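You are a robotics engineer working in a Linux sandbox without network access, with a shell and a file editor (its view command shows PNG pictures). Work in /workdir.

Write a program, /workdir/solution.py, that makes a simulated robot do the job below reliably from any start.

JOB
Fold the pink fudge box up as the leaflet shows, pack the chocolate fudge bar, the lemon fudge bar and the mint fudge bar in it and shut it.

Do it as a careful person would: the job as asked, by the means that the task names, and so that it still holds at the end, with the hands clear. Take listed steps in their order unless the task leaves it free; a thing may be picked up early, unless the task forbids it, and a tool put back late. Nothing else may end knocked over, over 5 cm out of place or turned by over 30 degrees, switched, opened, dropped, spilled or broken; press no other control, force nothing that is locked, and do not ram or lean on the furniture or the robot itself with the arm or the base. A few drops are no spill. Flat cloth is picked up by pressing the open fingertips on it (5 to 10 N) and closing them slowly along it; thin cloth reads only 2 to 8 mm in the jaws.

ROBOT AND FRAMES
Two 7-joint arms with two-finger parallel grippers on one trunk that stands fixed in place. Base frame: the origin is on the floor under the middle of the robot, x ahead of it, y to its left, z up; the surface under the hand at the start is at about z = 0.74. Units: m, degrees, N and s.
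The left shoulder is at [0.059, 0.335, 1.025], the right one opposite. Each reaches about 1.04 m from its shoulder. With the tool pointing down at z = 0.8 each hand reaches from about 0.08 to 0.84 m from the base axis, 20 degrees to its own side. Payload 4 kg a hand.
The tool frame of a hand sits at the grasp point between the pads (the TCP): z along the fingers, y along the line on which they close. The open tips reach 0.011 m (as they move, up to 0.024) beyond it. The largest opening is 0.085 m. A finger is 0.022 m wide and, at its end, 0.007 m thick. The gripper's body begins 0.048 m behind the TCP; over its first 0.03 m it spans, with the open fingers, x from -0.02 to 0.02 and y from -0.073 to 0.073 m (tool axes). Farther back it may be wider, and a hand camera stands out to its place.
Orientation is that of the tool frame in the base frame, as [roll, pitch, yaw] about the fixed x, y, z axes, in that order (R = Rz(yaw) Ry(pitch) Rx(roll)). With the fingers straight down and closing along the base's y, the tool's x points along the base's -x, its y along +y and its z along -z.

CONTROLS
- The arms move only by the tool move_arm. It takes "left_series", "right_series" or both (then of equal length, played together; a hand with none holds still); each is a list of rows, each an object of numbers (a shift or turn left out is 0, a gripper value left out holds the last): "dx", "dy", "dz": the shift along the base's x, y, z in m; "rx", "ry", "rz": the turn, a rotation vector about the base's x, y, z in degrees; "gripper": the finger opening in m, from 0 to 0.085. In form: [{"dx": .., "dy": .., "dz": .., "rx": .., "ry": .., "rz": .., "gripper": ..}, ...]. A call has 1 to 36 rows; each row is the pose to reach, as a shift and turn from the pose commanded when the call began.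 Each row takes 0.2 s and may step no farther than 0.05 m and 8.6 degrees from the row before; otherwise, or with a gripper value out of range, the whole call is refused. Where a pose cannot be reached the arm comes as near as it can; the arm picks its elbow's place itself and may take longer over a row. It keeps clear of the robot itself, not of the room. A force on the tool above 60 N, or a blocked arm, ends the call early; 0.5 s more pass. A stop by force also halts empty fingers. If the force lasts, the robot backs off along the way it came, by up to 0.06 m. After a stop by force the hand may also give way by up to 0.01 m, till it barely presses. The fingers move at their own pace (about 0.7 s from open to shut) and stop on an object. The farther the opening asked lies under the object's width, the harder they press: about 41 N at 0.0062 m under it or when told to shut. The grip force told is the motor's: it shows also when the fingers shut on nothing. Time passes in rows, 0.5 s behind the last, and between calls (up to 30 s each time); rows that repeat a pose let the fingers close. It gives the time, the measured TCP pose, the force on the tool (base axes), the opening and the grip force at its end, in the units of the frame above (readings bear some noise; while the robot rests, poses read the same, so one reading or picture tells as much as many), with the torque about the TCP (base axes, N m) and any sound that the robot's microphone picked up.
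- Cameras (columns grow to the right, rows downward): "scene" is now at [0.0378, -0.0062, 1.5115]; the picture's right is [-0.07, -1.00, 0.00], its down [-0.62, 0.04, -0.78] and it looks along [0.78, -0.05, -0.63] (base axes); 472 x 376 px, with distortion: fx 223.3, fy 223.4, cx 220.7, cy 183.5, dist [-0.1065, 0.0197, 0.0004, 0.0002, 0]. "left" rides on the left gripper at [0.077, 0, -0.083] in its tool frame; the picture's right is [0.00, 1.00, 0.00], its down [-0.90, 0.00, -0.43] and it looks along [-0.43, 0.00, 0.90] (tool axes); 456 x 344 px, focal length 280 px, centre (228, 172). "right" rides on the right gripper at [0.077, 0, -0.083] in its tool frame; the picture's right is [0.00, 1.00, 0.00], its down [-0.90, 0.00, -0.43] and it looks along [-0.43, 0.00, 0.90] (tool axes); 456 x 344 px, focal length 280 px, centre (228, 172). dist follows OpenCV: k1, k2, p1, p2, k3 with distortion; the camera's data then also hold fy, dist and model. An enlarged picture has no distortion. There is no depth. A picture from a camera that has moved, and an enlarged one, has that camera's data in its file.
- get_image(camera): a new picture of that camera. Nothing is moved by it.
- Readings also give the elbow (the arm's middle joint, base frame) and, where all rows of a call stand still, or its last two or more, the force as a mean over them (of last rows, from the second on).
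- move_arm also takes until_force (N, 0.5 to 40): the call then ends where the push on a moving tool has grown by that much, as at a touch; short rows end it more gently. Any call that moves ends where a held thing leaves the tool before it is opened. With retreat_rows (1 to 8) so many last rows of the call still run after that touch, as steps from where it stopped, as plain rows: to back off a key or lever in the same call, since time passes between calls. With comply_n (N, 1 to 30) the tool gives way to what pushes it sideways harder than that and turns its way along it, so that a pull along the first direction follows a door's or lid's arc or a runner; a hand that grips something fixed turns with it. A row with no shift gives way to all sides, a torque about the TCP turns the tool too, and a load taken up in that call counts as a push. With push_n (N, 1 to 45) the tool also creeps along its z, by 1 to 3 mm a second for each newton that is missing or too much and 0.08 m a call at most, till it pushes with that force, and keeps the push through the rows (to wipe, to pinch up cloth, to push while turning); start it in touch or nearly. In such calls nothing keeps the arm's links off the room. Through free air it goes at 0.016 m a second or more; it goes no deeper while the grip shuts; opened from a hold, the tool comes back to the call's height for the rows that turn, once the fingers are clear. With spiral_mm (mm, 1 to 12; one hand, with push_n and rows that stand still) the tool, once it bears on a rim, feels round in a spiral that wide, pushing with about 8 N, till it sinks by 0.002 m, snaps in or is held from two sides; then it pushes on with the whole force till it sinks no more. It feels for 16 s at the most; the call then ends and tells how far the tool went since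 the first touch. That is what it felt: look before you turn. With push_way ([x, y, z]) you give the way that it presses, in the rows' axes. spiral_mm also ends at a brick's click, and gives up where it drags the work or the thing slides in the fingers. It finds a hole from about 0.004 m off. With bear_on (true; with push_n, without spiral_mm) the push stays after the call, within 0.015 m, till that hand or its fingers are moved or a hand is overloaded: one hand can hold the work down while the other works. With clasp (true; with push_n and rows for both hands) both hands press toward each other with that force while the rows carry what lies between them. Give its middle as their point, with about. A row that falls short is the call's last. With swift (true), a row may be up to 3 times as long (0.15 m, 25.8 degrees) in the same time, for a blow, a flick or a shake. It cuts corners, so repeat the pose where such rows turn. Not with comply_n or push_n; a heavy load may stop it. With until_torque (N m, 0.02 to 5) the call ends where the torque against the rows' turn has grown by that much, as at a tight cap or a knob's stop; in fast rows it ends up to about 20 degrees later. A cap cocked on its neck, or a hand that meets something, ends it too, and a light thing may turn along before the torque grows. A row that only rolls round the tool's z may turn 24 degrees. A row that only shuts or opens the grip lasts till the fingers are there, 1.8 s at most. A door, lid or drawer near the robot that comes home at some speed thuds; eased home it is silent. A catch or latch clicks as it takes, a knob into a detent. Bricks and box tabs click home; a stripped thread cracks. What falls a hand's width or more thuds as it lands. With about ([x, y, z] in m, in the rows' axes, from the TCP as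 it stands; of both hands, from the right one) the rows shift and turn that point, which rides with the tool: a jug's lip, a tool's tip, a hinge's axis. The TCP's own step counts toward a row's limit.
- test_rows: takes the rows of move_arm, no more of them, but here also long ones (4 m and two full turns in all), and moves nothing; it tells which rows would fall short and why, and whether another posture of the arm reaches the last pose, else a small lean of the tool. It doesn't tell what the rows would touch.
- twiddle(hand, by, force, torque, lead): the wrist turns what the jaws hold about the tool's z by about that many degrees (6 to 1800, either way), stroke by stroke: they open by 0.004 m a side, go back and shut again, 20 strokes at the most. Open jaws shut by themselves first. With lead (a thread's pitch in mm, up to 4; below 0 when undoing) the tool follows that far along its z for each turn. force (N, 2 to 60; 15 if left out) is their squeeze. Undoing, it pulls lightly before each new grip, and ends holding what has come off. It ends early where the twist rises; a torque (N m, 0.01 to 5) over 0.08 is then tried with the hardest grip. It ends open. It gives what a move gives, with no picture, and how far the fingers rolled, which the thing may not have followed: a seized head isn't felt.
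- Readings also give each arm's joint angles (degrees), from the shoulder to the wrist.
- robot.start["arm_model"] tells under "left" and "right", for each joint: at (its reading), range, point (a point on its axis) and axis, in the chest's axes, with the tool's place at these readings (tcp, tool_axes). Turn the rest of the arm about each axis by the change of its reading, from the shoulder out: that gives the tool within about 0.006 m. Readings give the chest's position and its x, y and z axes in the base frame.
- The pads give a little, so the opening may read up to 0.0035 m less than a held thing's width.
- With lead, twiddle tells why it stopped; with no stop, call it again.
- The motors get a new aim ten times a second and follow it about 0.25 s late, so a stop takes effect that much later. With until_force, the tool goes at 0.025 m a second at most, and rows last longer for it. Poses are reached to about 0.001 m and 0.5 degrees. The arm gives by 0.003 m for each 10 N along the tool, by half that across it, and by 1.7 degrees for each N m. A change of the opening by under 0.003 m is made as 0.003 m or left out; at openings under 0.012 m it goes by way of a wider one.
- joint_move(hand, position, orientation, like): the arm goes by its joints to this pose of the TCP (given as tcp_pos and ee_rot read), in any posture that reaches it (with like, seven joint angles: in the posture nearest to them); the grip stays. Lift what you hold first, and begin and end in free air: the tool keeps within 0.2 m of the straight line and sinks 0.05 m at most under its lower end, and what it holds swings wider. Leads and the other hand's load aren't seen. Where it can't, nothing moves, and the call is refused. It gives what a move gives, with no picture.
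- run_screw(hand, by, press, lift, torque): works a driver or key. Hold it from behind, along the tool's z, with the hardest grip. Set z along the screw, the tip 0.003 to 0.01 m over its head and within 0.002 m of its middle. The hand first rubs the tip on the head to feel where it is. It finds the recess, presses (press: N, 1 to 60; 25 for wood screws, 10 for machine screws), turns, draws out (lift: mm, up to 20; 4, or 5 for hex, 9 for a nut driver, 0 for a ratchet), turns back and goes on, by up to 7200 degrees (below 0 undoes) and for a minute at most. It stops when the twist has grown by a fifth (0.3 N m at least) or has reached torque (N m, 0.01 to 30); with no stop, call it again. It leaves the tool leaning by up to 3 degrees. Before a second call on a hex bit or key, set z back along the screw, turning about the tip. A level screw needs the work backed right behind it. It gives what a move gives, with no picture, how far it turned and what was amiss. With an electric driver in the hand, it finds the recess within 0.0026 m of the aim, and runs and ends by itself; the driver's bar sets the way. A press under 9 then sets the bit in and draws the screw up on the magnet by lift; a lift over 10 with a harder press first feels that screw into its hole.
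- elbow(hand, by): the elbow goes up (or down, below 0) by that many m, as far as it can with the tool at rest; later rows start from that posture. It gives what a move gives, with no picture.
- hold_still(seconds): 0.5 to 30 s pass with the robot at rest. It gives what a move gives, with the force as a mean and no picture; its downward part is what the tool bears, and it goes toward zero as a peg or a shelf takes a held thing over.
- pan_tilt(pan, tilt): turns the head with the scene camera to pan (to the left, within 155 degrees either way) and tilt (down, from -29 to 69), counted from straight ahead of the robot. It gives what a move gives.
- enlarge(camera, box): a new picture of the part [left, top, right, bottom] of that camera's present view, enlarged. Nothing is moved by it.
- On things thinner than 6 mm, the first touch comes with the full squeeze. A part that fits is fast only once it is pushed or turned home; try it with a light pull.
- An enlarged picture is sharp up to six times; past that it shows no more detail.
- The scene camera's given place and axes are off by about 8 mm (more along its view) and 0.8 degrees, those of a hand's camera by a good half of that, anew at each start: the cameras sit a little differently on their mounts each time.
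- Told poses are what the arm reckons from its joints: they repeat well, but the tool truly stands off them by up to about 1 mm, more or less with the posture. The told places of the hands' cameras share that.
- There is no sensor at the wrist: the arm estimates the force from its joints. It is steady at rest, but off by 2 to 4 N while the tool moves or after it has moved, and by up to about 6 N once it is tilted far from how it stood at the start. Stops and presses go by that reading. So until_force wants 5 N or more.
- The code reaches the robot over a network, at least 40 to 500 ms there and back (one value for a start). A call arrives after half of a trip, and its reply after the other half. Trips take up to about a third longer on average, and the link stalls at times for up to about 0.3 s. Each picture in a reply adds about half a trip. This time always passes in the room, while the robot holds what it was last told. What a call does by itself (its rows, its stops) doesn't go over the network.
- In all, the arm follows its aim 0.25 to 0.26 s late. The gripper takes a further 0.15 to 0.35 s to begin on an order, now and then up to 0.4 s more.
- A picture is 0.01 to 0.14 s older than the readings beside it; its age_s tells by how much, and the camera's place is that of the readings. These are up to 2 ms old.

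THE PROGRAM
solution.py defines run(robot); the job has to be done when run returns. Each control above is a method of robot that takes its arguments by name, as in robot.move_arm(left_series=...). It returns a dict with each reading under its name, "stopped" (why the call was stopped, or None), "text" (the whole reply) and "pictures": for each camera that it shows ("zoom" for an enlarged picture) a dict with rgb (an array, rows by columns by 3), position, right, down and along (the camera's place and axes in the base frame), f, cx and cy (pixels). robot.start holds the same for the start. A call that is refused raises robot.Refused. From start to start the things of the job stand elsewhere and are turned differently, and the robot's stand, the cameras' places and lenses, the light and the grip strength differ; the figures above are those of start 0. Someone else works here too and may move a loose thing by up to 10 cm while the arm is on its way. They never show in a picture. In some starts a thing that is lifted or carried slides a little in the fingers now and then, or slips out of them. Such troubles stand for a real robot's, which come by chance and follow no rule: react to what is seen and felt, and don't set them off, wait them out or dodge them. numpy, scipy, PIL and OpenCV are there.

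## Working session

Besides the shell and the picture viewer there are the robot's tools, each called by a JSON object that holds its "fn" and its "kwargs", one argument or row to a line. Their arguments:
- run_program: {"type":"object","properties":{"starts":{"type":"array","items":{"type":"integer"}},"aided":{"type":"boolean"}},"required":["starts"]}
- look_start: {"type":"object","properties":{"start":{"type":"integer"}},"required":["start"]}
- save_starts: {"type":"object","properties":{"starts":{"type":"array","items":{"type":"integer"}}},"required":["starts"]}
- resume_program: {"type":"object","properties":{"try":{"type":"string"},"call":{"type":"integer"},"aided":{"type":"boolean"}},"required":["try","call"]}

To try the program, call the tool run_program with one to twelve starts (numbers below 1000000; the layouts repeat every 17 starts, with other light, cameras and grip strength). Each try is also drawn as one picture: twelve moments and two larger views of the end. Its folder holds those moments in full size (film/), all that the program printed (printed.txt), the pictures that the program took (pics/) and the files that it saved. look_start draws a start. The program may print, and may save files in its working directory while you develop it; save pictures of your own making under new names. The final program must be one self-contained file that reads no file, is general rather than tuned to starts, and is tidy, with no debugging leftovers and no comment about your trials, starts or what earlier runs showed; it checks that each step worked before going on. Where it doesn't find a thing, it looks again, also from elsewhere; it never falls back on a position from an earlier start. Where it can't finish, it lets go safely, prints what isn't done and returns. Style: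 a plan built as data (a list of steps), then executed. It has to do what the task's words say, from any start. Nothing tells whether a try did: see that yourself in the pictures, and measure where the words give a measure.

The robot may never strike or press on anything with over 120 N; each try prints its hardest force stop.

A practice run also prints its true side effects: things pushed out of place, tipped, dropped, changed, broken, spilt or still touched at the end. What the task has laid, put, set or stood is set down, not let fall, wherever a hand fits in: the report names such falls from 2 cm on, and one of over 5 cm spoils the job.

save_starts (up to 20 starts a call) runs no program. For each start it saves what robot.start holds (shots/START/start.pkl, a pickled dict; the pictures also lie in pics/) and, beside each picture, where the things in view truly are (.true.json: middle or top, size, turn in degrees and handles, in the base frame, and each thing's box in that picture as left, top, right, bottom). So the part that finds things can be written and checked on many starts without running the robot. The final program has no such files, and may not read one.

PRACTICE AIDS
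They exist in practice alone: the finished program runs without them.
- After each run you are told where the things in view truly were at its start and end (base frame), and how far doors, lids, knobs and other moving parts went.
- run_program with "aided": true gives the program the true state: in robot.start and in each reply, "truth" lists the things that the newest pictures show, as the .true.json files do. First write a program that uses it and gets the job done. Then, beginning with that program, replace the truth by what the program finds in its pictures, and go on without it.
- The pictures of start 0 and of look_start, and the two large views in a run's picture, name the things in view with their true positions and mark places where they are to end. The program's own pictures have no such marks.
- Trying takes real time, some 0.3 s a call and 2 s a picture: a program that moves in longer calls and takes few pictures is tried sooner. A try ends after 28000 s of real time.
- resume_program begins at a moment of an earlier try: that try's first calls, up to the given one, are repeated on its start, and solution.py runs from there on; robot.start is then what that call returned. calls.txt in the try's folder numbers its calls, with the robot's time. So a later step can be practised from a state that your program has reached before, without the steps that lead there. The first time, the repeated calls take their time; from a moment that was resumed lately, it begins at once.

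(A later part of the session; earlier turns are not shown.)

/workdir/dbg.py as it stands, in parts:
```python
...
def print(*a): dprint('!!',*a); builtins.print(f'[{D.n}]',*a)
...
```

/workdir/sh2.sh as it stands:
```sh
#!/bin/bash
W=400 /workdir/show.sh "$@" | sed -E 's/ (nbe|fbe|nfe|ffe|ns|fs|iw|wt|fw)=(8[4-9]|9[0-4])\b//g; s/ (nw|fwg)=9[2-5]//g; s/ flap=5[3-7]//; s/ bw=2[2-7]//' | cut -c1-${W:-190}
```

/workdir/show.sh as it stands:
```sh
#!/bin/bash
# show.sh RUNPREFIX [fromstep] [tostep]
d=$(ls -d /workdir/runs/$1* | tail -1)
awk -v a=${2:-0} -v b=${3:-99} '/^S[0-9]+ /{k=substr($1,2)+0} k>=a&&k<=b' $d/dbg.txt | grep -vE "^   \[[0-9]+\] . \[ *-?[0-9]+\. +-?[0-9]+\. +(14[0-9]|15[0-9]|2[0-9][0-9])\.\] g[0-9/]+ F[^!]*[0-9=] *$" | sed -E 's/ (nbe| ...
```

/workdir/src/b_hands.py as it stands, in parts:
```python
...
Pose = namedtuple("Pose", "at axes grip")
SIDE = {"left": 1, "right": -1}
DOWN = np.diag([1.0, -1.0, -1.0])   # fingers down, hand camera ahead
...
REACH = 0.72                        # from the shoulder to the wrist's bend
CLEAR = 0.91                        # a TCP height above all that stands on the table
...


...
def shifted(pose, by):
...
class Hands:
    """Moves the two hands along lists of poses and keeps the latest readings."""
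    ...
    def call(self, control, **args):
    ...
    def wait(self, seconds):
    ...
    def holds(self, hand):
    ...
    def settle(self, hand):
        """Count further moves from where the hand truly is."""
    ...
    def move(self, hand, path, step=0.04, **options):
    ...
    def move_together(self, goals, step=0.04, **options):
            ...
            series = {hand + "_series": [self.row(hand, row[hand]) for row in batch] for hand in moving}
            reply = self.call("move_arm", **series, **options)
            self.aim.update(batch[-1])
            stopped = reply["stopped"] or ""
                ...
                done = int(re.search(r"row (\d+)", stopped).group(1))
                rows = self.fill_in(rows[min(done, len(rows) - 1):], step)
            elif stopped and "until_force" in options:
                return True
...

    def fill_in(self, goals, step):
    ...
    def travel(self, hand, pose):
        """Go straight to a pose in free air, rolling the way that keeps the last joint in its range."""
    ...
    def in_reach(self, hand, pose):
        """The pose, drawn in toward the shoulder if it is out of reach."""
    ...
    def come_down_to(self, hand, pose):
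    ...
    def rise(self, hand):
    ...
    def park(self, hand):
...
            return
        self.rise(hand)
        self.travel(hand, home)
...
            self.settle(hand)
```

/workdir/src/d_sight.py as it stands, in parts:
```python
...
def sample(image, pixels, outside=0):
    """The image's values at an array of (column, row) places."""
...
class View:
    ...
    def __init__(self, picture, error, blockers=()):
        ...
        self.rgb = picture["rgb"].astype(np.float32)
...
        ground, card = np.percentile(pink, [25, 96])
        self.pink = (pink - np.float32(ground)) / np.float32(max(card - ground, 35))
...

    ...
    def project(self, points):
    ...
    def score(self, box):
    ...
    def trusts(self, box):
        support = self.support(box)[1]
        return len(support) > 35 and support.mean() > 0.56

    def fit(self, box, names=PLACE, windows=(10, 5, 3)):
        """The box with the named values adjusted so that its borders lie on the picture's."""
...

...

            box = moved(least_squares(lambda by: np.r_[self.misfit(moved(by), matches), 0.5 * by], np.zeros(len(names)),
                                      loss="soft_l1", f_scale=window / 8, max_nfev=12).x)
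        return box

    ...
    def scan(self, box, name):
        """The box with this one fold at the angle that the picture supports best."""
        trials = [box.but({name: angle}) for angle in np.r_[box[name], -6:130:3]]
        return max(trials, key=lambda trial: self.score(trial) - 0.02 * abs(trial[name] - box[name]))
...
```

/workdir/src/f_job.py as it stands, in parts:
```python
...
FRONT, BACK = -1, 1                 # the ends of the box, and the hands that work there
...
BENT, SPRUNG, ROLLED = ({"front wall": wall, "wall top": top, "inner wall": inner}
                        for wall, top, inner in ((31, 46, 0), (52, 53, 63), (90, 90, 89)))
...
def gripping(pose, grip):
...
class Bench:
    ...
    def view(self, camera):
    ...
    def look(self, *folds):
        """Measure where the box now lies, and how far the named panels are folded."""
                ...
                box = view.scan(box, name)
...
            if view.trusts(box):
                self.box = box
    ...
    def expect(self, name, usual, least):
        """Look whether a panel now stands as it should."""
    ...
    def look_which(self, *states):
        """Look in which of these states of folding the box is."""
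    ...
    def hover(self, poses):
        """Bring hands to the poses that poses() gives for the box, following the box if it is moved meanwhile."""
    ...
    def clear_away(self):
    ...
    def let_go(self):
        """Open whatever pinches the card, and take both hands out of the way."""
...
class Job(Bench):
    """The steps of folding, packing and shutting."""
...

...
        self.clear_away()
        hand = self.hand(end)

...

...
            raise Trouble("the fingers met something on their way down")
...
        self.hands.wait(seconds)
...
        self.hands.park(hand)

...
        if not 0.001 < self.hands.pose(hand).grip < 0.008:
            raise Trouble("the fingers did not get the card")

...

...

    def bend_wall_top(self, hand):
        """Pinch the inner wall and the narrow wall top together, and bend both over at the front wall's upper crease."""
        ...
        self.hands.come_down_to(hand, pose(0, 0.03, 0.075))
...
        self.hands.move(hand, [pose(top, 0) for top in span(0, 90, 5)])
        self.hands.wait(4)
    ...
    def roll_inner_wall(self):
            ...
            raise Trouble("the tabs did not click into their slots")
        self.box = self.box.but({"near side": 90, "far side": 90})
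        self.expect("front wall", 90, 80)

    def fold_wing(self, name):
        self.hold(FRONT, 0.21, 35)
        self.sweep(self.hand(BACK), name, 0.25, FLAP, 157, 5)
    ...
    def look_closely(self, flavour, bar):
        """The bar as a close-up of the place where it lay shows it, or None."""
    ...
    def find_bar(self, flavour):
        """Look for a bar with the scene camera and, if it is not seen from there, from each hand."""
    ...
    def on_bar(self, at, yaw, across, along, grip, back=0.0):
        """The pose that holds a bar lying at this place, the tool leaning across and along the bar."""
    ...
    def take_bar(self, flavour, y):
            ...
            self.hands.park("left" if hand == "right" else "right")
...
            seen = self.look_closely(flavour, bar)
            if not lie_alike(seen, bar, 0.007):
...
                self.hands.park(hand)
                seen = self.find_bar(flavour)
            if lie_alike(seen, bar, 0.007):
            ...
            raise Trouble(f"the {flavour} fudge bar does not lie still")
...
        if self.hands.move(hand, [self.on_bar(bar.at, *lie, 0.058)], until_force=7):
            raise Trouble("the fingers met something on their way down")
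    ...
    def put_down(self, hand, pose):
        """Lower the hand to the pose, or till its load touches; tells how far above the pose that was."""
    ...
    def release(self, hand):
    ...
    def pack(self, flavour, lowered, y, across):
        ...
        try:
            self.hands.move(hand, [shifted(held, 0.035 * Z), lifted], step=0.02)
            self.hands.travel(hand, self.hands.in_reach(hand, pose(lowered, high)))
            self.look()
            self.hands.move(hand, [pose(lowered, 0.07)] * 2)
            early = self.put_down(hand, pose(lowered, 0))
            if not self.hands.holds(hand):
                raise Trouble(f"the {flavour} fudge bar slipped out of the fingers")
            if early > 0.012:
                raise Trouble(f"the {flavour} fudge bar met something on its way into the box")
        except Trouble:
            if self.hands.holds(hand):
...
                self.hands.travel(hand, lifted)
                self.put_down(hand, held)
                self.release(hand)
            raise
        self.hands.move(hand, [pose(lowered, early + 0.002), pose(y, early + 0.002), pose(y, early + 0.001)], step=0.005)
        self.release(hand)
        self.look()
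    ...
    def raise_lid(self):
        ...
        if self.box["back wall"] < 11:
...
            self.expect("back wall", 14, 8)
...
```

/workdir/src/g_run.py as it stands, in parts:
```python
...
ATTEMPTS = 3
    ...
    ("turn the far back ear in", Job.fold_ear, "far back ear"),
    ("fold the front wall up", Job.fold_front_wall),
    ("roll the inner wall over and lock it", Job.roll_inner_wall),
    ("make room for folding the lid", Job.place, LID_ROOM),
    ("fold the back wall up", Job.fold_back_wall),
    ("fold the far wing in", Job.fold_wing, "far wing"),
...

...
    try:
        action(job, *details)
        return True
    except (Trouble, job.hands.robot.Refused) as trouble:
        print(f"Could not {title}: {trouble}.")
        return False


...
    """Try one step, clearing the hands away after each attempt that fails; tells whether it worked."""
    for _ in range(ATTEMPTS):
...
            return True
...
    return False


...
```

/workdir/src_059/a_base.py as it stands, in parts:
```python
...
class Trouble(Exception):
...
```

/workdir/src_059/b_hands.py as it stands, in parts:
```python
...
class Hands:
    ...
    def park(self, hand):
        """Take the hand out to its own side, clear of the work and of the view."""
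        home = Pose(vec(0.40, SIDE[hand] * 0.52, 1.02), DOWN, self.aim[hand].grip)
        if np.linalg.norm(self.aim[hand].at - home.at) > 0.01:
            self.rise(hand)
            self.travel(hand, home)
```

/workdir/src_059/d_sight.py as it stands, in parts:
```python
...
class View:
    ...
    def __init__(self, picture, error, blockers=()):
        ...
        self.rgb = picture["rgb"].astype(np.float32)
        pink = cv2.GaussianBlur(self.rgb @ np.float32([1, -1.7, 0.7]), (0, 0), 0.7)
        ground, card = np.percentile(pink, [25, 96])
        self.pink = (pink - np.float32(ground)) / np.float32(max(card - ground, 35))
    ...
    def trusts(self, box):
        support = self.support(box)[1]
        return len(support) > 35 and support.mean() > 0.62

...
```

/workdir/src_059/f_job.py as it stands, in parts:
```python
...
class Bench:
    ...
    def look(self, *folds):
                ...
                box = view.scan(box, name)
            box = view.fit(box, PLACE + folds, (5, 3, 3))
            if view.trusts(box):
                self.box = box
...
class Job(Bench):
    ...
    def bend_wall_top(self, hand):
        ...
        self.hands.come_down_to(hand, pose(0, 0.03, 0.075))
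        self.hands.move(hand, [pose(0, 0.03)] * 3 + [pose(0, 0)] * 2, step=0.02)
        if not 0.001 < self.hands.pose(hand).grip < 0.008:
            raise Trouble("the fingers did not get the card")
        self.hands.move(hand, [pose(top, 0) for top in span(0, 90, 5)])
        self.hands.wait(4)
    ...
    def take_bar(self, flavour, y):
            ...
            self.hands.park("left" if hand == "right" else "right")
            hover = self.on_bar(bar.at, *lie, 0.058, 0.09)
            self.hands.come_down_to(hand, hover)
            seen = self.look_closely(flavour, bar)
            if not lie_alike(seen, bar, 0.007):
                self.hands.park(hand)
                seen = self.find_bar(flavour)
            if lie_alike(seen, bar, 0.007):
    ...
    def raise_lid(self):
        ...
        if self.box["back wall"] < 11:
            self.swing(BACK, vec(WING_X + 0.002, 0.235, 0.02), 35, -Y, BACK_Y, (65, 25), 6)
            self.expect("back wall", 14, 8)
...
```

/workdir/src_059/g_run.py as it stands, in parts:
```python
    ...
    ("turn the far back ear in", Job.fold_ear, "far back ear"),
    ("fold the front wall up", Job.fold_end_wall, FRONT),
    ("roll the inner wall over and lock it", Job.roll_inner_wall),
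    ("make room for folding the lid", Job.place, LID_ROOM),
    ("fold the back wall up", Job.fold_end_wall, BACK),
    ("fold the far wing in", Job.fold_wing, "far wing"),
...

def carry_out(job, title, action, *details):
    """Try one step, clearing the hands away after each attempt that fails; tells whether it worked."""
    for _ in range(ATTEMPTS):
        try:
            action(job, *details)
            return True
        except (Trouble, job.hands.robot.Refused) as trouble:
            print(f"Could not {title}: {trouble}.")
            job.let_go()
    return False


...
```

```bash
cd /workdir && python3 - <<'E'
import re
def sub(f,a,b):
    s=open(f).read(); assert s.count(a)==1,(f,a,s.count(a)); open(f,'w').write(s.replace(a,b))
B='src/b_hands.py'; Dd='src/d_sight.py'; F='src/f_job.py'; G='src/g_run.py'
sub(B,"CLEAR = 0.91                        # a TCP height above all that stands on the table\n",
"CLEAR = 0.91                        # a TCP height above all that stands on the table\nREST = [-33, 25, 0, 85, 0, 72, 33]  # the joint angles of an easy posture, far from all limits\n")
sub(B,'''        """Take the hand out to its own side, clear of the work and of the view."""
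        home = Pose(vec(0.40, SIDE[hand] * 0.52, 1.02), DOWN, self.aim[hand].grip)
        if np.linalg.norm(self.aim[hand].at - home.at) > 0.01:
            self.rise(hand)
            self.travel(hand, home)
''','''        """Take the hand out to its own side, clear of the work and of the view, and into an easy posture."""
        home = Pose(vec(0.47, SIDE[hand] * 0.58, 1.0), DOWN, self.aim[hand].grip)
        if np.linalg.norm(self.aim[hand].at - home.at) < 0.01:
            return
        self.rise(hand)
        self.travel(hand, home)
        if np.abs(vec(*self.reading[hand + "_joint angles"]) - REST).max() > 50:
            self.call("joint_move", hand=hand, position=home.at.tolist(), orientation=[180, 0, 0], like=REST)
            self.settle(hand)
''')
sub(Dd,'''        pink = cv2.GaussianBlur(self.rgb @ np.float32([1, -1.7, 0.7]), (0, 0), 0.7)
''','''        smooth = cv2.GaussianBlur(self.rgb, (0, 0), 0.7)
        light = smooth.mean(-1) + 15
        pink = smooth @ np.float32([1, -1.7, 0.7]) * np.sqrt(np.median(light) / light)
''')
sub(Dd,"support.mean() > 0.62","support.mean() > 0.56")
sub(F,'''            box = view.fit(box, PLACE + folds, (5, 3, 3))
''','''            springy = {"back wall"} if 5 < box["back wall"] < 80 else set()
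            box = view.fit(box, PLACE + tuple(sorted(springy.union(folds))), (5, 3, 3))
''')
# swing
s=open(F).read()
a=s.index('    def swing('); b=s.index('    def bend_wall_top')
s=s[:a]+'''    def swing(self, end, tip, lean, crease, way, last, seconds):
        """Pinch an upright panel at tip and swing it about the crease along x, through the stations of the way
        (angle, height of the crease) and back to the last angle."""
        self.clear_away()
        hand = self.hand(end)

        def pose(angle, up=0.0, grip=0.0):
            hinge = vec(0, crease, CARD / 2)
            place = hinge + turn(X, angle) @ (tip - hinge) + (up + 0.002 * min(abs(angle) / 10, 1)) * Z
            return self.pose(place, lean - angle, turn(X, angle) @ (-end * Y), grip)

        self.hover(lambda: {hand: pose(0, 0.05, 0.04)})
        if self.hands.move(hand, [pose(0, 0, 0.04)], until_force=9):
            raise Trouble("the fingers met something on their way down")
        self.pinch(hand, pose(0, 0, 0.04))
        self.hands.move(hand, [pose(*station) for station in way], step=0.012)
        self.hands.wait(seconds)
        self.hands.move(hand, [pose(angle) for angle in span(way[-1][0], last, 5)] +
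                        [pose(last), pose(last, 0, 0.04), pose(last, 0, 0.04), pose(last, 0.09, 0.04)])
        self.hands.park(hand)

    def pinch(self, hand, pose):
        self.hands.move(hand, [pose] + [gripping(pose, 0)] * 2)
        if not 0.001 < self.hands.pose(hand).grip < 0.008:
            raise Trouble("the fingers did not get the card")

    def fold_front_wall(self):
        """Tip the tray steeply onto the blank's front edge and lower it, so that the table folds the front wall."""
        tilts = [(angle, angle) for angle in span(0, 52, 4)] + [(60, 51), (68, 48), (75, 38), (75, 0)]
        way = [(angle, 0.105 * sin(slope)) for angle, slope in tilts]
        self.swing(FRONT, vec(SIDE_X + 0.001, -0.052, 0.02), 10, FRONT_Y, way, 0, 5)
        self.expect("front wall", 39, 25)

    def fold_back_wall(self):
        """Tip the tray over its back, so that the table folds the back wall."""
        self.swing(BACK, vec(SIDE_X + 0.001, 0.035, 0.02), -10, BACK_Y, [(-angle,) for angle in span(0, 75, 5)], 0, 5)
        self.expect("back wall", 27, 13)

'''+s[b:]
open(F,'w').write(s)
sub(F,'''        self.hands.move(hand, [pose(0, 0.03)] * 3 + [pose(0, 0)] * 2, step=0.02)
        if not 0.001 < self.hands.pose(hand).grip < 0.008:
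            raise Trouble("the fingers did not get the card")
''','''        self.hands.move(hand, [pose(0, 0.03)] * 2, step=0.02)
        self.pinch(hand, pose(0, 0.03))
''')
sub(F,"self.swing(BACK, vec(WING_X + 0.002, 0.235, 0.02), 35, -Y, BACK_Y, (65, 25), 6)","self.swing(BACK, vec(WING_X + 0.002, 0.235, 0.02), 35, BACK_Y, [(angle,) for angle in span(0, 65, 5)], 25, 6)")
sub(G,'Job.fold_end_wall, FRONT)','Job.fold_front_wall)')
sub(G,'Job.fold_end_wall, BACK)','Job.fold_back_wall)')
# take bar
sub(F,'''            hover = self.on_bar(bar.at, *lie, 0.058, 0.09)
            self.hands.come_down_to(hand, hover)
            seen = self.look_closely(flavour, bar)
            if not lie_alike(seen, bar, 0.007):
                self.hands.park(hand)
''','''            approach = [self.on_bar(bar.at, *lie, 0.058, back) for back in (0.09, 0.04, 0.04)]
            self.hands.come_down_to(hand, approach[0])
            self.hands.move(hand, approach[1:])
            seen = self.look_closely(flavour, bar)
            if not lie_alike(seen, bar, 0.007):
                self.hands.move(hand, approach[:1])
                self.hands.park(hand)
''')
sub(F,'''        self.hands.come_down_to(hand, hover)
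        self.hands.move(hand, [self.on_bar(bar.at, *lie, 0.058, 0.04)] * 2)
''','''        if self.hands.aim[hand].at[2] > CLEAR:
            self.hands.come_down_to(hand, approach[0])
            self.hands.move(hand, approach[1:])
''')
sub(F,'''        self.hands.move(hand, [shifted(held, 0.035 * Z), lifted], step=0.02)
        self.hands.travel(hand, self.hands.in_reach(hand, pose(lowered, high)))
        if not self.hands.holds(hand):
            raise Trouble(f"the {flavour} fudge bar slipped out of the fingers")
        self.look()
        self.hands.move(hand, [pose(lowered, 0.07)] * 2)
        early = self.put_down(hand, pose(lowered, 0))
        if early > 0.012:
            self.hands.move(hand, [self.hands.in_reach(hand, pose(lowered, high))])
            self.hands.travel(hand, lifted)
            self.put_down(hand, held)
            self.release(hand)
            raise Trouble(f"the {flavour} fudge bar met something on its way into the box")
        self.hands.move''','''        try:
            self.hands.move(hand, [shifted(held, 0.035 * Z), lifted], step=0.02)
            self.hands.travel(hand, self.hands.in_reach(hand, pose(lowered, high)))
            self.look()
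            self.hands.move(hand, [pose(lowered, 0.07)] * 2)
            early = self.put_down(hand, pose(lowered, 0))
            if not self.hands.holds(hand):
                raise Trouble(f"the {flavour} fudge bar slipped out of the fingers")
            if early > 0.012:
                raise Trouble(f"the {flavour} fudge bar met something on its way into the box")
        except Trouble:
            if self.hands.holds(hand):
                now = self.hands.aim[hand]
                self.hands.move(hand, [self.hands.in_reach(hand, shifted(now, (lifted.at - now.at) * Z))])
                self.hands.travel(hand, lifted)
                self.put_down(hand, held)
                self.release(hand)
            raise
        self.hands.move''')
sub(G,'''def carry_out(job, title, action, *details):
    """Try one step, clearing the hands away after each attempt that fails; tells whether it worked."""
    for _ in range(ATTEMPTS):
        try:
            action(job, *details)
            return True
        except (Trouble, job.hands.robot.Refused) as trouble:
            print(f"Could not {title}: {trouble}.")
            job.let_go()
    return False
''','''def attempt(job, title, action, *details):
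    try:
        action(job, *details)
        return True
    except (Trouble, job.hands.robot.Refused) as trouble:
        print(f"Could not {title}: {trouble}.")
        return False


def carry_out(job, *step):
    """Try one step, clearing the hands away after each attempt that fails; tells whether it worked."""
    for _ in range(ATTEMPTS):
        if attempt(job, *step):
            return True
        attempt(job, "take the hands away", Job.let_go)
    return False
''')
E
cat t8.py | head -30; ls t*.py
```

```text
from vt import *
L=load('047')
V=[lview(l) for l in L[2:5]]; b=Box(*L[2]['box'])
b2,e=calibrate(b,V,(.005,.5),True); print(e,[b2[k] for k in PLACE],[(len(v.support(b2)[1]),v.support(b2)[1].mean()) for v in V])
grid([overlay(v,b2) for v in V],3)
t1.py
t10.py
t2.py
t3.py
t4.py
t5.py
t6.py
t7.py
t8.py
t9.py
```

```bash
cd /workdir && cat > t11.py <<'E'
from vt import *
from multiprocessing import Pool
def job(run):
    L=load(run); out=[]
    for l in L:
        if not l['edge'] or not l['step'].startswith(('pack','make room for folding the tray')): continue
        if l['pic']['f']>480 and l['pic']['f']<1100: continue
        if abs(l['pic']['position'][2]-1.5)>.15: continue
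        v=lview(l); o=Overhead(v,.0025)
        for f in FLAVOURS:
            t=l['T'].get(f+' fudge bar')
            if not t or l['fresh'][f+' fudge bar']!=l['n']: continue
            p=v.project(vec(*t['centre']))
            if not(40<p[0]<430 and 40<p[1]<336) or t['centre'][2]>.77 or sample(v.clear,p[None])[0]<1: continue
            q=o.find_bar(f,l['edge'])
            out.append((l['n'],f[:2],round(l['pic']['f']))+((round(q.score,2),round(np.linalg.norm((q.at-t['centre'])[:2])*1000),round(wrap(q.yaw-t['yaw'],180))) if q else (0,99,99)))
    return run,out
if __name__=='__main__':
    runs=[d.split('/')[-1] for p in sys.argv[1:] for d in sorted(glob.glob(f'runs/{p}_*'))]
    for run,a in Pool(4).map(job,runs):
        print(run,len(a),'min score',min([x[3] for x in a] or [9]),[x for x in a if x[3]<.6 or x[4]>6 or abs(x[5])>6])
E
time python3 t11.py 057 059; python3 build.py last=9
```

```text
057_start0 9 min score 0.97 []
057_start12 9 min score 0.98 [(265, 'ch', 426, 0.98, 2, 7)]
057_start7 9 min score 0.95 []
059_start18 38 min score 0.92 [(15, 'ch', 415, 0.98, 2, 7), (239, 'ch', 415, 0.97, 2, 7), (258, 'ch', 415, 0.93, 7, 5), (259, 'ch', 1515, 1.0, 13, 1), (280, 'ch', 415, 0.92, 10, 1), (280, 'le', 415, 1.0, 8, 1), (281, 'ch', 1518, 0.98, 7, 1), (281, 'le', 1518, 1.0, 8, 0), (283, 'ch', 415, 0.92, 10, 2), (283, 'le', 415, 1.0, 8, 1), (296, 'le', 415, 1.0, 8, 1), (315, 'ch', 415, 0.92, 10, 1), (315, 'le', 415, 1.0, 13, 1), (315, 'mi', 415, 1.0, 16, 0), (316, 'ch', 1541, 0.92, 7, 2), (316, 'le', 1541, 1.0, 8, 2), (316, 'mi', 1541, 1.0, 11, 0)]
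059_start21 22 min score 0.93 [(241, 'ch', 422, 0.99, 0, 8), (274, 'ch', 422, 0.93, 11, 5), (275, 'ch', 1642, 0.99, 12, 1), (278, 'ch', 1642, 1.0, 12, 1)]
059_start22 33 min score 0 [(268, 'ch', 1629, 0.95, 8, 0), (289, 'ch', 426, 0.96, 10, 0), (289, 'le', 426, 1.0, 7, 0), (290, 'ch', 1658, 1.0, 13, 0), (290, 'le', 1658, 1.0, 7, -2), (292, 'ch', 426, 0.96, 10, 0), (292, 'le', 426, 1.0, 7, 0), (311, 'ch', 426, 0.96, 10, 0), (311, 'le', 426, 1.0, 9, 1), (312, 'ch', 1662, 0, 99, 99)]
059_start23 20 min score 0.89 [(15, 'ch', 410, 0.95, 2, 8), (241, 'ch', 410, 0.96, 3, 7), (261, 'ch', 1504, 0.99, 8, 1), (263, 'ch', 410, 0.9, 8, -1)]
059_start25 33 min score 0.93 [(268, 'ch', 419, 0.93, 13, 1), (271, 'ch', 419, 0.93, 13, -1), (290, 'ch', 419, 0.94, 8, 0), (290, 'le', 419, 1.0, 11, 1), (291, 'le', 1577, 1.0, 8, 1), (293, 'le', 419, 1.0, 10, 0), (312, 'ch', 419, 0.94, 8, 4), (312, 'le', 419, 1.0, 8, 2), (312, 'mi', 419, 1.0, 12, 0), (313, 'ch', 1590, 0.99, 10, 2), (313, 'le', 1590, 1.0, 8, 2), (313, 'mi', 1590, 1.0, 12, 0)]
059_start26 0 min score 9 []
059_start27 3 min score 0.99 []
059_start28 33 min score 0.78 [(268, 'ch', 1575, 1.0, 11, 0), (289, 'le', 417, 1.0, 8, 2), (311, 'ch', 417, 0.93, 14, 3), (312, 'ch', 1592, 0.78, 13, 1), (312, 'le', 1592, 1.0, 8, 1)]
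real	0m45.623s
user	1m25.615s
sys	0m0.783s
```

```bash
cd /workdir && python3 build.py
```

```text
(no output)
```

{"fn": "run_program", "kwargs": {
  "starts": [27,26],
  "aided": true
}}

```text
start 27: the program ran to its end; ended at 805 s after 363 calls; force stops 0; side effects: none; picture: runs/061_start27/film.png
truly, at the start (base frame, m): pink fudge box middle [0.554, 0.184, 0.741], turned 24.0 degrees; chocolate fudge bar middle [0.79, 0.249, 0.753], turned -21.0 degrees; pink fudge box inside top [0.554, 0.185, 0.743], turned 24.0 degrees; lemon fudge bar middle [0.645, -0.085, 0.753], turned -169.0 degrees; mint fudge bar middle [0.667, -0.229, 0.753], turned -148.0 degrees; pink fudge box back wall middle [0.509, 0.287, 0.741], turned to -0.0 degrees (shut 90.0, open 0.0); pink fudge box left back ear middle [0.411, 0.243, 0.741], turned to 0.0 degrees (shut 90.0, open 0.0); pink fudge box left side middle [0.456, 0.141, 0.741], turned to -0.0 degrees (shut 90.0, open 0.0); pink fudge box lid middle [0.466, 0.385, 0.741], turned to -0.0 degrees (shut 90.0, open 0.0); pink fudge box left lid wing middle [0.376, 0.349, 0.741], turned to 0.0 degrees (shut 90.0, open 0.0); pink fudge box right back ear middle [0.607, 0.329, 0.741], turned to 0.0 degrees (shut 90.0, open 0.0); pink fudge box right side middle [0.652, 0.227, 0.741], turned to 0.0 degrees (shut 90.0, open 0.0); pink fudge box right lid wing middle [0.554, 0.426, 0.741], turned to 0.0 degrees (shut 90.0, open 0.0); pink fudge box front wall middle [0.599, 0.081, 0.741], turned to -0.0 degrees (shut 90.0, open 0.0); pink fudge box left front ear middle [0.501, 0.038, 0.741], turned to -0.0 degrees (shut 90.0, open 0.0); pink fudge box lid flap middle [0.425, 0.478, 0.741],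 turned to 0.0 degrees (shut 90.0, open 0.0)
truly, at the end (base frame, m): pink fudge box middle [0.498, 0.157, 0.741], turned -1.0 degrees; chocolate fudge bar middle [0.499, 0.105, 0.756], turned 0.0 degrees; lemon fudge bar middle [0.5, 0.153, 0.756], turned 180.0 degrees; small cake tier middle [0.49, -0.535, 0.764], turned -90.0 degrees; cake pillar middle [0.48, -0.457, 0.767], turned -90.0 degrees; cake pillar middle [0.548, -0.457, 0.767], turned -90.0 degrees; letter r tile middle [0.628, 0.55, 0.753], turned -86.0 degrees; cake pillar middle [0.48, -0.395, 0.767], turned -90.0 degrees; cake pillar middle [0.548, -0.395, 0.767], turned -90.0 degrees; letter o tile middle [0.628, 0.493, 0.753], turned -81.0 degrees; medium cake tier middle [0.68, -0.47, 0.782], turned -70.0 degrees; letter p tile middle [0.693, 0.55, 0.753], turned -97.0 degrees; letter t tile middle [0.693, 0.493, 0.753], turned -81.0 degrees; embosser rail middle [0.648, 0.755, 0.761], turned -90.0 degrees; brass thumb nut middle [0.758, 0.54, 0.749], turned 90.0 degrees; letter g tile middle [0.538, 0.875, 0.753], turned -90.0 degrees
truly, parts that move: pink fudge box back wall turns from 90 (shut) to 0 (open) degrees: -0 at the start, -2.2 to 90.2 on the way, 87.6 at the end; pink fudge box left back ear turns from 90 (shut) to 0 (open) degrees: 0 at the start, -26.6 to 148.2 on the way, 89.4 at the end; pink fudge box left side turns from 90 (shut) to 0 (open) degrees: -0 at the start, -0 to 145.8 on the way, 89.6 at the end; pink fudge box lid turns from 90 (shut) to 0 (open) degrees: -0 at the start, -1.1 to 93.6 on the way, 93.6 at the end; pink fudge box left lid wing turns from 90 (shut) to 0 (open) degrees: 0 at the start, 0 to 158.9 on the way, 92.6 at the end; pink fudge box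 right back ear turns from 90 (shut) to 0 (open) degrees: 0 at the start, -18.5 to 147.4 on the way, 89.4 at the end; pink fudge box right side turns from 90 (shut) to 0 (open) degrees: 0 at the start, 0 to 142.9 on the way, 89.5 at the end; pink fudge box right lid wing turns from 90 (shut) to 0 (open) degrees: 0 at the start, 0 to 160.7 on the way, 93.4 at the end
[139] Could not fold the front wall up: the front wall stands at -0 degrees only.
[363] finished
[363] t=805 err [ 0.9 -3.1] 0.1 flap=86 fwg=93 lid=94 nw=93 nfe=90 fbe=89 bw=88 ns=90 fw=89 fs=90 nbe=89 wt=90 iw=89 ffe=90 ch[ -2. -52.  16.]/1/0 le[-2. -4. 16.]/1/0 mi[-0. 47. 16.]/0/0

start 26: the program ran to its end; ended at 819 s after 337 calls; force stops 0; side effects: none; picture: runs/061_start26/film.png
truly, at the start (base frame, m): pink fudge box middle [0.545, 0.142, 0.741], turned 168.0 degrees; chocolate fudge bar middle [0.751, 0.282, 0.753], turned -85.0 degrees; pink fudge box inside top [0.545, 0.14, 0.743], turned 168.0 degrees; lemon fudge bar middle [0.757, 0.074, 0.753], turned -94.0 degrees; mint fudge bar middle [0.728, -0.074, 0.753], turned -89.0 degrees; pink fudge box right front ear middle [0.464, 0.274, 0.741], turned to -0.0 degrees (shut 90.0, open 0.0); pink fudge box lid middle [0.5, -0.073, 0.741], turned to 0.0 degrees (shut 90.0, open 0.0); pink fudge box right lid wing middle [0.404, -0.056, 0.741], turned to 0.0 degrees (shut 90.0, open 0.0); pink fudge box front wall middle [0.569, 0.252, 0.741], turned to -0.0 degrees (shut 90.0, open 0.0); pink fudge box wall top middle [0.575, 0.28, 0.741], turned to -0.0 degrees (shut 90.0, open 0.0); pink fudge box right side middle [0.441, 0.164, 0.741], turned to -0.0 degrees (shut 90.0, open 0.0); pink fudge box lid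 flap middle [0.478, -0.173, 0.741], turned to 0.0 degrees (shut 90.0, open 0.0); pink fudge box inner wall middle [0.581, 0.308, 0.741], turned to -0.0 degrees (shut 90.0, open 0.0); pink fudge box back wall middle [0.522, 0.032, 0.741], turned to -0.0 degrees (shut 90.0, open 0.0); pink fudge box right back ear middle [0.418, 0.055, 0.741], turned to 0.0 degrees (shut 90.0, open 0.0); pink fudge box left lid wing middle [0.594, -0.096, 0.741], turned to 0.0 degrees (shut 90.0, open 0.0)
truly, at the end (base frame, m): pink fudge box middle [0.498, 0.146, 0.741], turned -180.0 degrees; pink fudge box inside top [0.498, 0.144, 0.743], turned -180.0 degrees; lemon fudge bar middle [0.5, 0.153, 0.756], turned -1.0 degrees; mint fudge bar middle [0.497, 0.102, 0.756], turned -179.0 degrees; small cake tier middle [0.49, -0.435, 0.764], turned -90.0 degrees; letter o tile middle [0.628, 0.593, 0.753], turned -81.0 degrees; letter r tile middle [0.628, 0.65, 0.753], turned -86.0 degrees; cake pillar middle [0.48, -0.357, 0.767], turned -90.0 degrees; cake pillar middle [0.548, -0.357, 0.767], turned -90.0 degrees; letter t tile middle [0.693, 0.593, 0.753], turned -81.0 degrees; letter p tile middle [0.693, 0.65, 0.753], turned -97.0 degrees; cake pillar middle [0.48, -0.295, 0.767], turned -90.0 degrees; cake pillar middle [0.548, -0.295, 0.767], turned -90.0 degrees; medium cake tier middle [0.68, -0.37, 0.782], turned -70.0 degrees; brass thumb nut middle [0.758, 0.64, 0.749], turned 90.0 degrees; pink fudge box wall top middle [0.498, 0.23, 0.792], turned to 93.9 degrees (shut 90.0, open 0.0)
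truly, parts that move: pink fudge box right front ear turns from 90 (shut) to 0 (open) degrees: -0 at the start, -29.4 to 151.4 on the way, 89.6 at the end; pink fudge box lid turns from 90 (shut) to 0 (open) degrees: 0 at the start, -1.2 to 93.4 on the way, 93.4 at the end; pink fudge box right lid wing turns from 90 (shut) to 0 (open) degrees: 0 at the start, 0 to 158.9 on the way, 92.7 at the end; pink fudge box front wall turns from 90 (shut) to 0 (open) degrees: -0 at the start, -0 to 90.5 on the way, 89.5 at the end; pink fudge box wall top turns from 90 (shut) to 0 (open) degrees: -0 at the start, -0.1 to 98.3 on the way, 93.9 at the end; pink fudge box right side turns from 90 (shut) to 0 (open) degrees: -0 at the start, -0 to 147.2 on the way, 89.7 at the end; pink fudge box lid flap turns from 90 (shut) to 0 (open) degrees: 0 at the start, 0 to 108.9 on the way, 86.3 at the end; pink fudge box inner wall turns from 90 (shut) to 0 (open) degrees: -0 at the start, -0.3 to 105.8 on the way, 85.3 at the end
[337] finished
[337] t=818 err [ 0.5 -0.1] -0.8 lid=93 nw=93 flap=86 bw=88 nbe=89 fwg=93 fbe=89 fs=90 ns=90 fw=90 wt=94 nfe=90 ffe=90 iw=85 ch[  4. -53.  16.]/-0/0 le[-2. -7. 16.]/-1/0 mi[ 1. 44. 16.]/1/0
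```

```bash
cd /workdir && ./sh2.sh 061_start27 8 8 | head -30; ./sh2.sh 061_start27 11 11;  ./sh2.sh 061_start26 8 8; grep -c . runs/061*/joints.txt; grep -h joint_move runs/061*/calls.txt | cut -c1-100 | head; grep -h "L\[" runs/061*/dbg.txt | awk '{print $4}' | sort -n | head -5
```

```text
S8 [123] t=279 fold the front wall up
 [124] r [4 -24 14] g0/18 F[-1 0 0] err [1.4 -3.4] -0.3 ns=82 fs=81 
 [125] r [4 -24 64] g0/19 F[-1 0 -0] err [1.4 -3.4] -0.3 ns=82 fs=81 
 [129] r [82 -52 70] g40/0 F[-1 -0 -1] err [1.4 -3.4] -0.3 ns=82 fs=81 
 L[130] sup 264 0.93 err [-0.1 -1.5] -0.2 ns=82 fs=81
 [131] r [82 -52 20] g40/0 F[-1 -1 0] err [-0.1 -1.5] -0.2 ns=82 fs=81 
 [132] r [82 -52 18] g3/18 F[-1 -1 -0] err [0.9 -2.5] -0.2 fs=81 
 [133] r [82 -91 120] g0/18 F[-2 2 0] err [10.7 -19.6] 1.8 fs=81 stopped in row 17 (right hand): the held thing left the tool
 [134] r [78 -94 56] g0/13 F[-4 3 26] err [10.7 -19.6] 1.8 nfe=75 fs=81 
 [135] r [78 -94 56] g0/13 F[-3 3 27] err [10.7 -19.6] 1.8 nfe=75 fs=81 
 [136] r [82 -52 110] g40/0 F[-1 -1 -1] err [10.2 15.4] -1.2 nfe=71 ns=70 fs=81 
 L[139] sup 376 0.79 front wall -0/0 err [0.9 -1.8] -0.2 nfe=71 ns=70 fs=81
!! Could not fold the front wall up: the front wall stands at -0 degrees only.
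 [141] r [82 -52 71] g40/0 F[-1 -1 -0] err [0.9 -1.8] -0.2 nfe=71 ns=70 fs=81 
 L[142] sup 260 0.86 err [0.7 -1.5] -0.2 nfe=71 ns=70 fs=81
 [143] r [82 -52 21] g40/0 F[-1 -1 -0] err [0.7 -1.5] -0.2 nfe=71 ns=70 fs=81 
 [144] r [82 -52 19] g3/18 F[0 -2 1] err [0.7 -2.5] -0.2 nfe=71 fs=81 
 [145] r [82 -95 49] g3/18 F[1 0 15] err [0.7 -34.5] 3.8 bw=-2 fw=67 fs=81 
 [146] r [82 -95 49] g3/19 F[1 0 14] err [0.7 -34.5] 3.8 bw=-2 fw=67 fs=81 
 [147] r [82 -51 110] g40/0 F[-1 -0 0] err [-2.2 0.6] -0.2 fw=35 fs=81 
 L[150] sup 376 0.93 front wall 37/35 err [0.7 -1 ] 0.0 fw=35 fs=81
S11 [200] t=468 fold the back wall up
 [206] l [82 35 70] g40/0 F[0 0 -1] err [0.6 -2.4] 0.6 
 L[207] sup 271 0.94 err [0.5 -2.5] 0.7
 [208] l [83 36 20] g40/0 F[0 0 -3] err [0.5 -2.5] 0.7 
 [209] l [83 36 19] g3/18 F[1 -0 -3] err [1.5 -2.5] -0.3 
 [210] l [82 92 59] g3/18 F[-3 -1 2] err [0.3 63.5] -0.3 lid=7 bw=66 
 [211] l [82 92 59] g3/18 F[-3 -1 2] err [0.3 63.5] -0.3 lid=7 bw=66 
 [212] l [83 35 111] g40/0 F[-0 -1 -2] err [0.5 -2.5] 0.7 lid=7 
 L[215] sup 370 0.96 back wall 24/25 err [0.7 -2.6] 0.6
S8 [124] t=309 fold the front wall up
 [125] l [2 -21 22] g0/28 F[0 -0 -2] err [-0.5 0.3] -0.0 fs=82 ns=83 
 [126] l [2 -21 72] g0/28 F[2 -0 -3] err [-0.5 0.3] -0.0 fs=82 ns=83 
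 [130] l [83 -52 70] g40/0 F[0 1 0] err [-0.5 0.3] -0.0 fs=82 ns=83 
 L[131] sup 277 0.85 err [-0.9 0.9] -0.1 fs=82 ns=83
 [132] l [83 -51 20] g40/0 F[0 1 1] err [-0.9 0.9] -0.1 fs=82 ns=83 
 [133] l [83 -52 18] g3/30 F[0 1 1] err [1.1 -0.1] -0.1 fs=82 
 [134] l [83 -95 42] g3/29 F[3 -0 3] err [1.9 -57.1] -5.1 bw=-2 fs=82 fw=74 
 [135] l [83 -95 42] g3/29 F[2 -1 2] err [1.9 -57.1] -5.1 bw=-2 fs=82 fw=74 
 [136] l [83 -51 110] g40/0 F[1 -0 -1] err [1.1 -0.1] -0.1 fs=82 fw=39 
 L[139] sup 364 0.91 front wall 40/39 err [0.2 0.2] -0.2 fs=82 fw=39
runs/061_start26/joints.txt:252
runs/061_start27/joints.txt:270
2 13.1 s joint_move
0.76
0.76
0.78
0.79
0.82
```

```bash
cd /workdir && grep -H "held thing" runs/05[7-9]*/dbg.txt runs/06*/dbg.txt | sed -E 's/ (nbe|fbe|nfe|ffe|ns|fs)=[0-9]+//g; s/\. +/ /g' | cut -c6-200; ./sh2.sh 061_start27 9 9; grep -h -B1 -A1 "^13[2-4] " runs/061_start27/calls.txt | cut -c1-150
```

```text
057_start0/dbg.txt:   [160] l [ -1 -84 27.] g12/1 F[-1 -3 -2.] err [-1.3 -1.9] 0.4 iw=109 fw=90 wt=70 stopped in row 3 (left hand): the held thing left the tool; the commanded pose is now the mea
057_start7/dbg.txt:   [151] r [ -1 -71 42.] g40/0 F[1 1 2.] err [0.2 0.6] -1.0 iw=16 fw=87 wt=96 stopped in row 36 (right hand): the held thing left the tool; the commanded pose is now the measur
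057_start7/dbg.txt:   [153] r [  0 -76 16.] g34/2 F[-0 2 -0.] err [0.2 0.6] -1.0 iw=54 fw=88 wt=96 stopped in row 3 (right hand): the held thing left the tool; the commanded pose is now the measu
059_start18/dbg.txt:   [148] l [ -1 -69 41.] g39/1 F[ 2 -3 1.] err [-0.5 -0.6] 0.3 fw=91 wt=92 iw=19 stopped in row 36 (left hand): the held thing left the tool; the commanded pose is now the mea
059_start22/dbg.txt:   [149] l [ -1 -76 17.] g29/4 F[-1 -1 -1.] err [-1.7 -2 ] 0.5 iw=52 fw=90 wt=98 stopped in row 13 (left hand): the held thing left the tool; the commanded pose is now the mea
059_start22/dbg.txt:   [151] l [ -0 -78 18.] g25/3 F[-2 -1 -2.] err [-1.7 -2 ] 0.5 iw=58 fw=89 wt=97 stopped in row 3 (left hand): the held thing left the tool; the commanded pose is now the meas
059_start25/dbg.txt:   [156] l [  0 -68 37.] g49/0 F[ 1 -2 3.] err [-0.2 -0.7] -0.0 iw=23 wt=91 fw=90 stopped in row 36 (left hand): the held thing left the tool; the commanded pose is now the me
059_start25/dbg.txt:   [157] l [ -1 -74 16.] g29/3 F[-1 -2 1.] err [-0.2 -0.7] -0.0 iw=53 wt=98 fw=90 stopped in row 13 (left hand): the held thing left the tool; the commanded pose is now the me
059_start25/dbg.txt:   [159] l [  0 -75 18.] g34/1 F[-3 -0 1.] err [-0.2 -0.7] -0.0 iw=51 wt=96 fw=90 stopped in row 3 (left hand): the held thing left the tool; the commanded pose is now the mea
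059_start28/dbg.txt:   [157] l [ -1 -76 17.] g29/4 F[-3 -0 -0.] err [-0.7 -1.4] 0.6 fw=90 wt=98 iw=52 stopped in row 13 (left hand): the held thing left the tool; the commanded pose is now the me
061_start26/dbg.txt:   [157] l [ -0 -69 37.] g40/2 F[-1 -0 0.] err [-2.2 -1.7] 0.8 fw=90 wt=97 iw=19 stopped in row 36 (left hand): the held thing left the tool; the commanded pose is now the mea
061_start26/dbg.txt:   [159] l [ -0 -78 17.] g25/3 F[-1 0 -0.] err [-2.2 -1.7] 0.8 fw=89 wt=96 iw=60 stopped in row 3 (left hand): the held thing left the tool; the commanded pose is now the meas
061_start27/dbg.txt:   [133] r [ 82 -91 120.] g0/18 F[-2 2 0.] err [ 10.7 -19.6] 1.8 stopped in row 17 (right hand): the held thing left the tool; the commanded pose is now the measured one
S9 [150] t=356 roll the inner wall over and lock it
 [152] l [1 20 100] g0/19 F[-1 -0 0] err [0.7 -1 ] 0.0 fw=35 fs=81 
 L[153] sup 318 0.95 err [0.7 -1 ] 0.0 fw=35 fs=81
 [154] l [0 20 9] g0/13 F[-1 -2 3] err [0.7 -1 ] 0.0 fw=35 fs=81 
 [155] l [0 20 8] g0/13 F[4 1 32] err [0.7 -1 ] 0.0 fw=35 fs=81 
 L[156] sup 302 0.95 err [0.7 -1.1] 0.0 fw=35 fs=81
 [158] r [0 -190 79] g30/0 F[-1 2 -0] err [0.7 -1.1] 0.0 fw=35 fs=81 
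 [159] r [-0 -130 34] g30/0 F[-1 1 -1] err [0.7 -1.1] 0.0 fw=35 fs=81 
 [160] r [0 -130 34] g3/18 F[-1 1 1] err [0.7 -1.1] 0.0 fw=39 fs=81 
 [161] r [-1 -135 23] g4/18 F[1 -5 5] err [0.7 -1.1] 0.0 fw=21 fs=81 wt=80 iw=7 
 [162] r [-1 -135 23] g3/18 F[1 -6 5] err [0.7 -1.1] 0.0 fw=22 fs=81 wt=81 iw=6 
 [163] r [-1 -150 100] g30/0 F[-1 -0 -1] err [0.7 -1.1] 0.0 fw=28 fs=81 wt=45 
 [166] r [-0 -175 57] g49/0 F[-0 1 -1] err [0.7 -1.1] 0.0 fw=28 fs=81 wt=45 
 [167] r [1 -116 58] g49/0 F[-1 -0 -0] err [0.7 -1.1] 0.0 fw=56 fs=81 wt=65 iw=4 
 [168] r [-1 -69 38] g41/4 F[1 -5 6] err [0.7 -1.1] 0.0 wt=96 iw=18 ffe=95 
 [169] r [-1 -74 17] g30/4 F[-1 -4 6] err [-0.3 -1 ] 0.0 wt=98 iw=51 
 [170] r [-1 -76 17] g26/4 F[-2 -3 0] err [-0.3 -1 ] 0.0 wt=98 iw=57 
 [171] r [0 -78 18] g23/6 F[-0 -1 -2] err [-0.3 -1 ] 0.0 wt=98 iw=60 
 [172] r [0 -79 22] g21/11 F[2 -2 -3] err [-0.3 -1 ] 0.0 wt=97 iw=62 
 [173] r [0 -80 24] g20/19 F[1 2 -8] err [-0.4 -2 ] 0.0 iw=67 
 [174] r [0 -81 24] g18/16 F[-1 3 -10] err [-0.4 -2 ] 0.0 iw=76 
 [175] r [-0 -85 29] g9/23 F[0 -3 -7] err [-0.4 -2 ] 0.0 wt=70 iw=110 
 [176] r [-0 -85 29] g9/8 F[-2 0 -2] err [-0.4 -2 ] 0.0 wt=70 iw=110 
 [177] r [-2 -85 19] g10/7 F[0 -6 8] err [-0.4 -2 ] 0.0 wt=79 iw=101 heard: click, click
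 [178] r [1 -83 103] g40/0 F[-1 -1 -2] err [-0.4 -2 ] 0.0 wt=80 iw=100 
 [179] r [0 -83 60] g0/18 F[-0 -0 -1] err [-0.4 -2 ] 0.0 wt=80 iw=100 
 [180] r [0 -80 54] g0/19 F[7 -6 22] err [-0.4 -2 ] 0.0 
 [181] r [-0 -80 54] g0/18 F[7 -6 22] err [-1.4 -2 ] 0.0 
 [182] r [0 -83 100] g0/18 F[-1 -1 -1] err [-1.4 -2 ] 0.0 
 L[185] sup 305 0.94 front wall 179/89 err [-0 -2.1] -0.0
131 297.3 s move_arm
132 299.3 s move_arm
133 303.1 s move_arm
134 305.3 s move_arm
135 310.9 s hold_still
```

```bash
cd /workdir && cat > t12.py <<'E'
from vt import *
L=load('061_start27'); l=[l for l in L if l['n']==185][0]; v=lview(l); b=Box(*l['box'])
b=v.fit(b); print([ (a,round(v.score(b.but({'front wall':a})))) for a in range(0,131,10)])
s=v.scan(b,'front wall'); print(s['front wall'])
for w in (5,3,3):
    s=v.fit(s,PLACE+('front wall',),(w,)); print(s['front wall'],v.score(s))
grid([overlay(v,b),overlay(v,s)],2,w=700)
E
python3 t12.py
```

```text
[(0, 97), (10, 96), (20, 98), (30, 98), (40, 97), (50, 85), (60, 73), (70, 75), (80, 123), (90, 131), (100, 135), (110, 134), (120, 134), (130, 135)]
129
176.0442614937295 142.87643
179.81114929888295 148.42844
179.26639896176314 148.342
```

View /workdir/v/m.png

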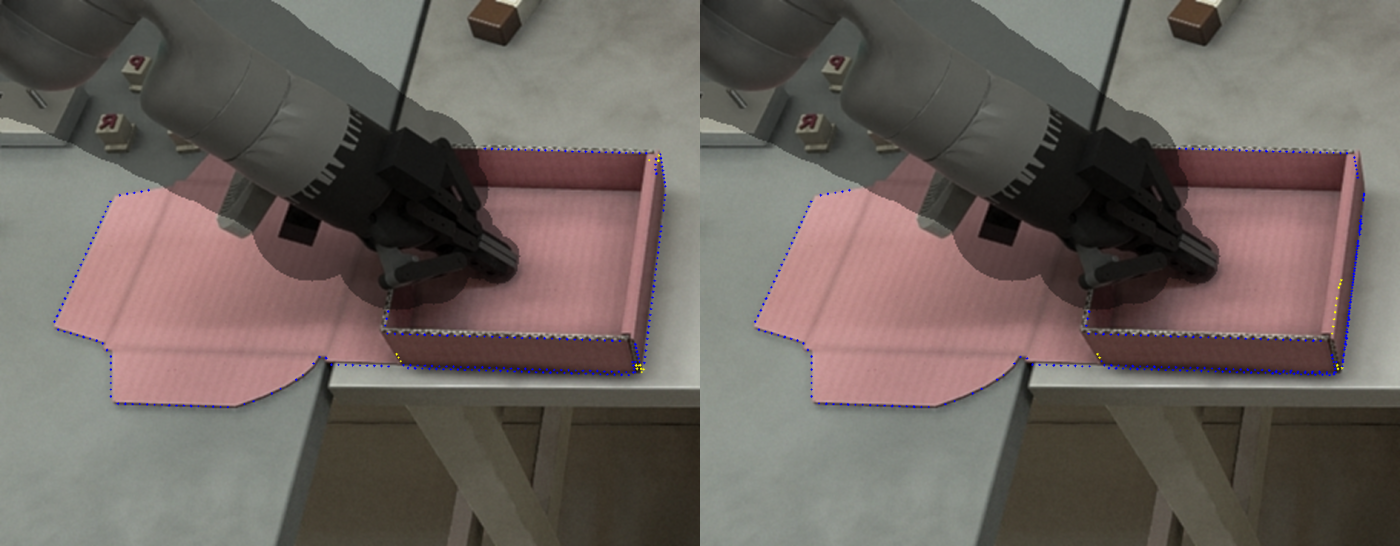

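```bash
cd /workdir && cat > ed.py <<'E'
B='src/b_hands.py'; C='src/c_card.py'; Dd='src/d_sight.py'; T='src/e_table.py'; F='src/f_job.py'; G='src/g_run.py'
def sub(f,a,b):
    s=open(f).read(); assert s.count(a)==1,(f,a,s.count(a)); open(f,'w').write(s.replace(a,b))
def between(f,a,b,new):
    s=open(f).read(); i=s.index(a); j=s.index(b,i); open(f,'w').write(s[:i]+new+s[j:])
E
python3 - <<'E'
from ed import *
sub(B,'''            reply = self.call("move_arm", **series, **options)
''','''            squeezed = {hand: self.aim[hand].grip for hand in moving if self.holds(hand)}
            reply = self.call("move_arm", **series, **options)
''')
sub(B,'''                rows = self.fill_in(rows[min(done, len(rows) - 1):], step)
''','''                if any(batch[done - 1][hand].grip == grip and not self.holds(hand) for hand, grip in squeezed.items()):
                    raise Trouble("what the fingers held slipped out")
                rows = self.fill_in(rows[min(done, len(rows) - 1):], step)
''')
sub(Dd,'''                                      loss="soft_l1", f_scale=window / 8, max_nfev=12).x)''','''                                      bounds=(-2, 2), loss="soft_l1", f_scale=window / 8, max_nfev=12).x)''')
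sub(Dd,"-6:130:3]","-6:112:3]")
sub(F,'''        self.box = self.box.but({"near side": 90, "far side": 90})
        self.expect("front wall", 90, 80)
''','''        self.box = self.box.but({"near side": 90, "far side": 90})
        self.look_which(ROLLED, BENT, SPRUNG)
        if self.box["front wall"] < 80:
            raise Trouble("the front wall did not stay up")
''')
sub(F,'''tilts = [(angle, angle) for angle in span(0, 52, 4)] + [(60, 51), (68, 48), (75, 38), (75, 0)]''','''tilts = [(angle, max(angle - 6, 0)) for angle in span(0, 48, 4)] + [(58, 42), (68, 37), (75, 28), (75, 0)]''')
sub(F,'self.expect("front wall", 39, 25)','self.expect("front wall", 39, 30)')
E
cat > x2.py <<'E'

_mv=Hands.move
def mv(self,hand,path,step=0.04,**o):
    if step==0.012 and len(path)>12:
        rows=self.fill_in([{hand:p} for p in path],step)
        for k in range(0,len(rows),2): _mv(self,hand,[r[hand] for r in rows[k:k+2]],step)
        return False
    return _mv(self,hand,path,step,**o)
Hands.move=mv
E
python3 build.py resume=061:8 last=9 extra=x2.py
```

```text
/workdir/runs/061_start26/states.pkl 124
/workdir/runs/061_start27/states.pkl 123
```

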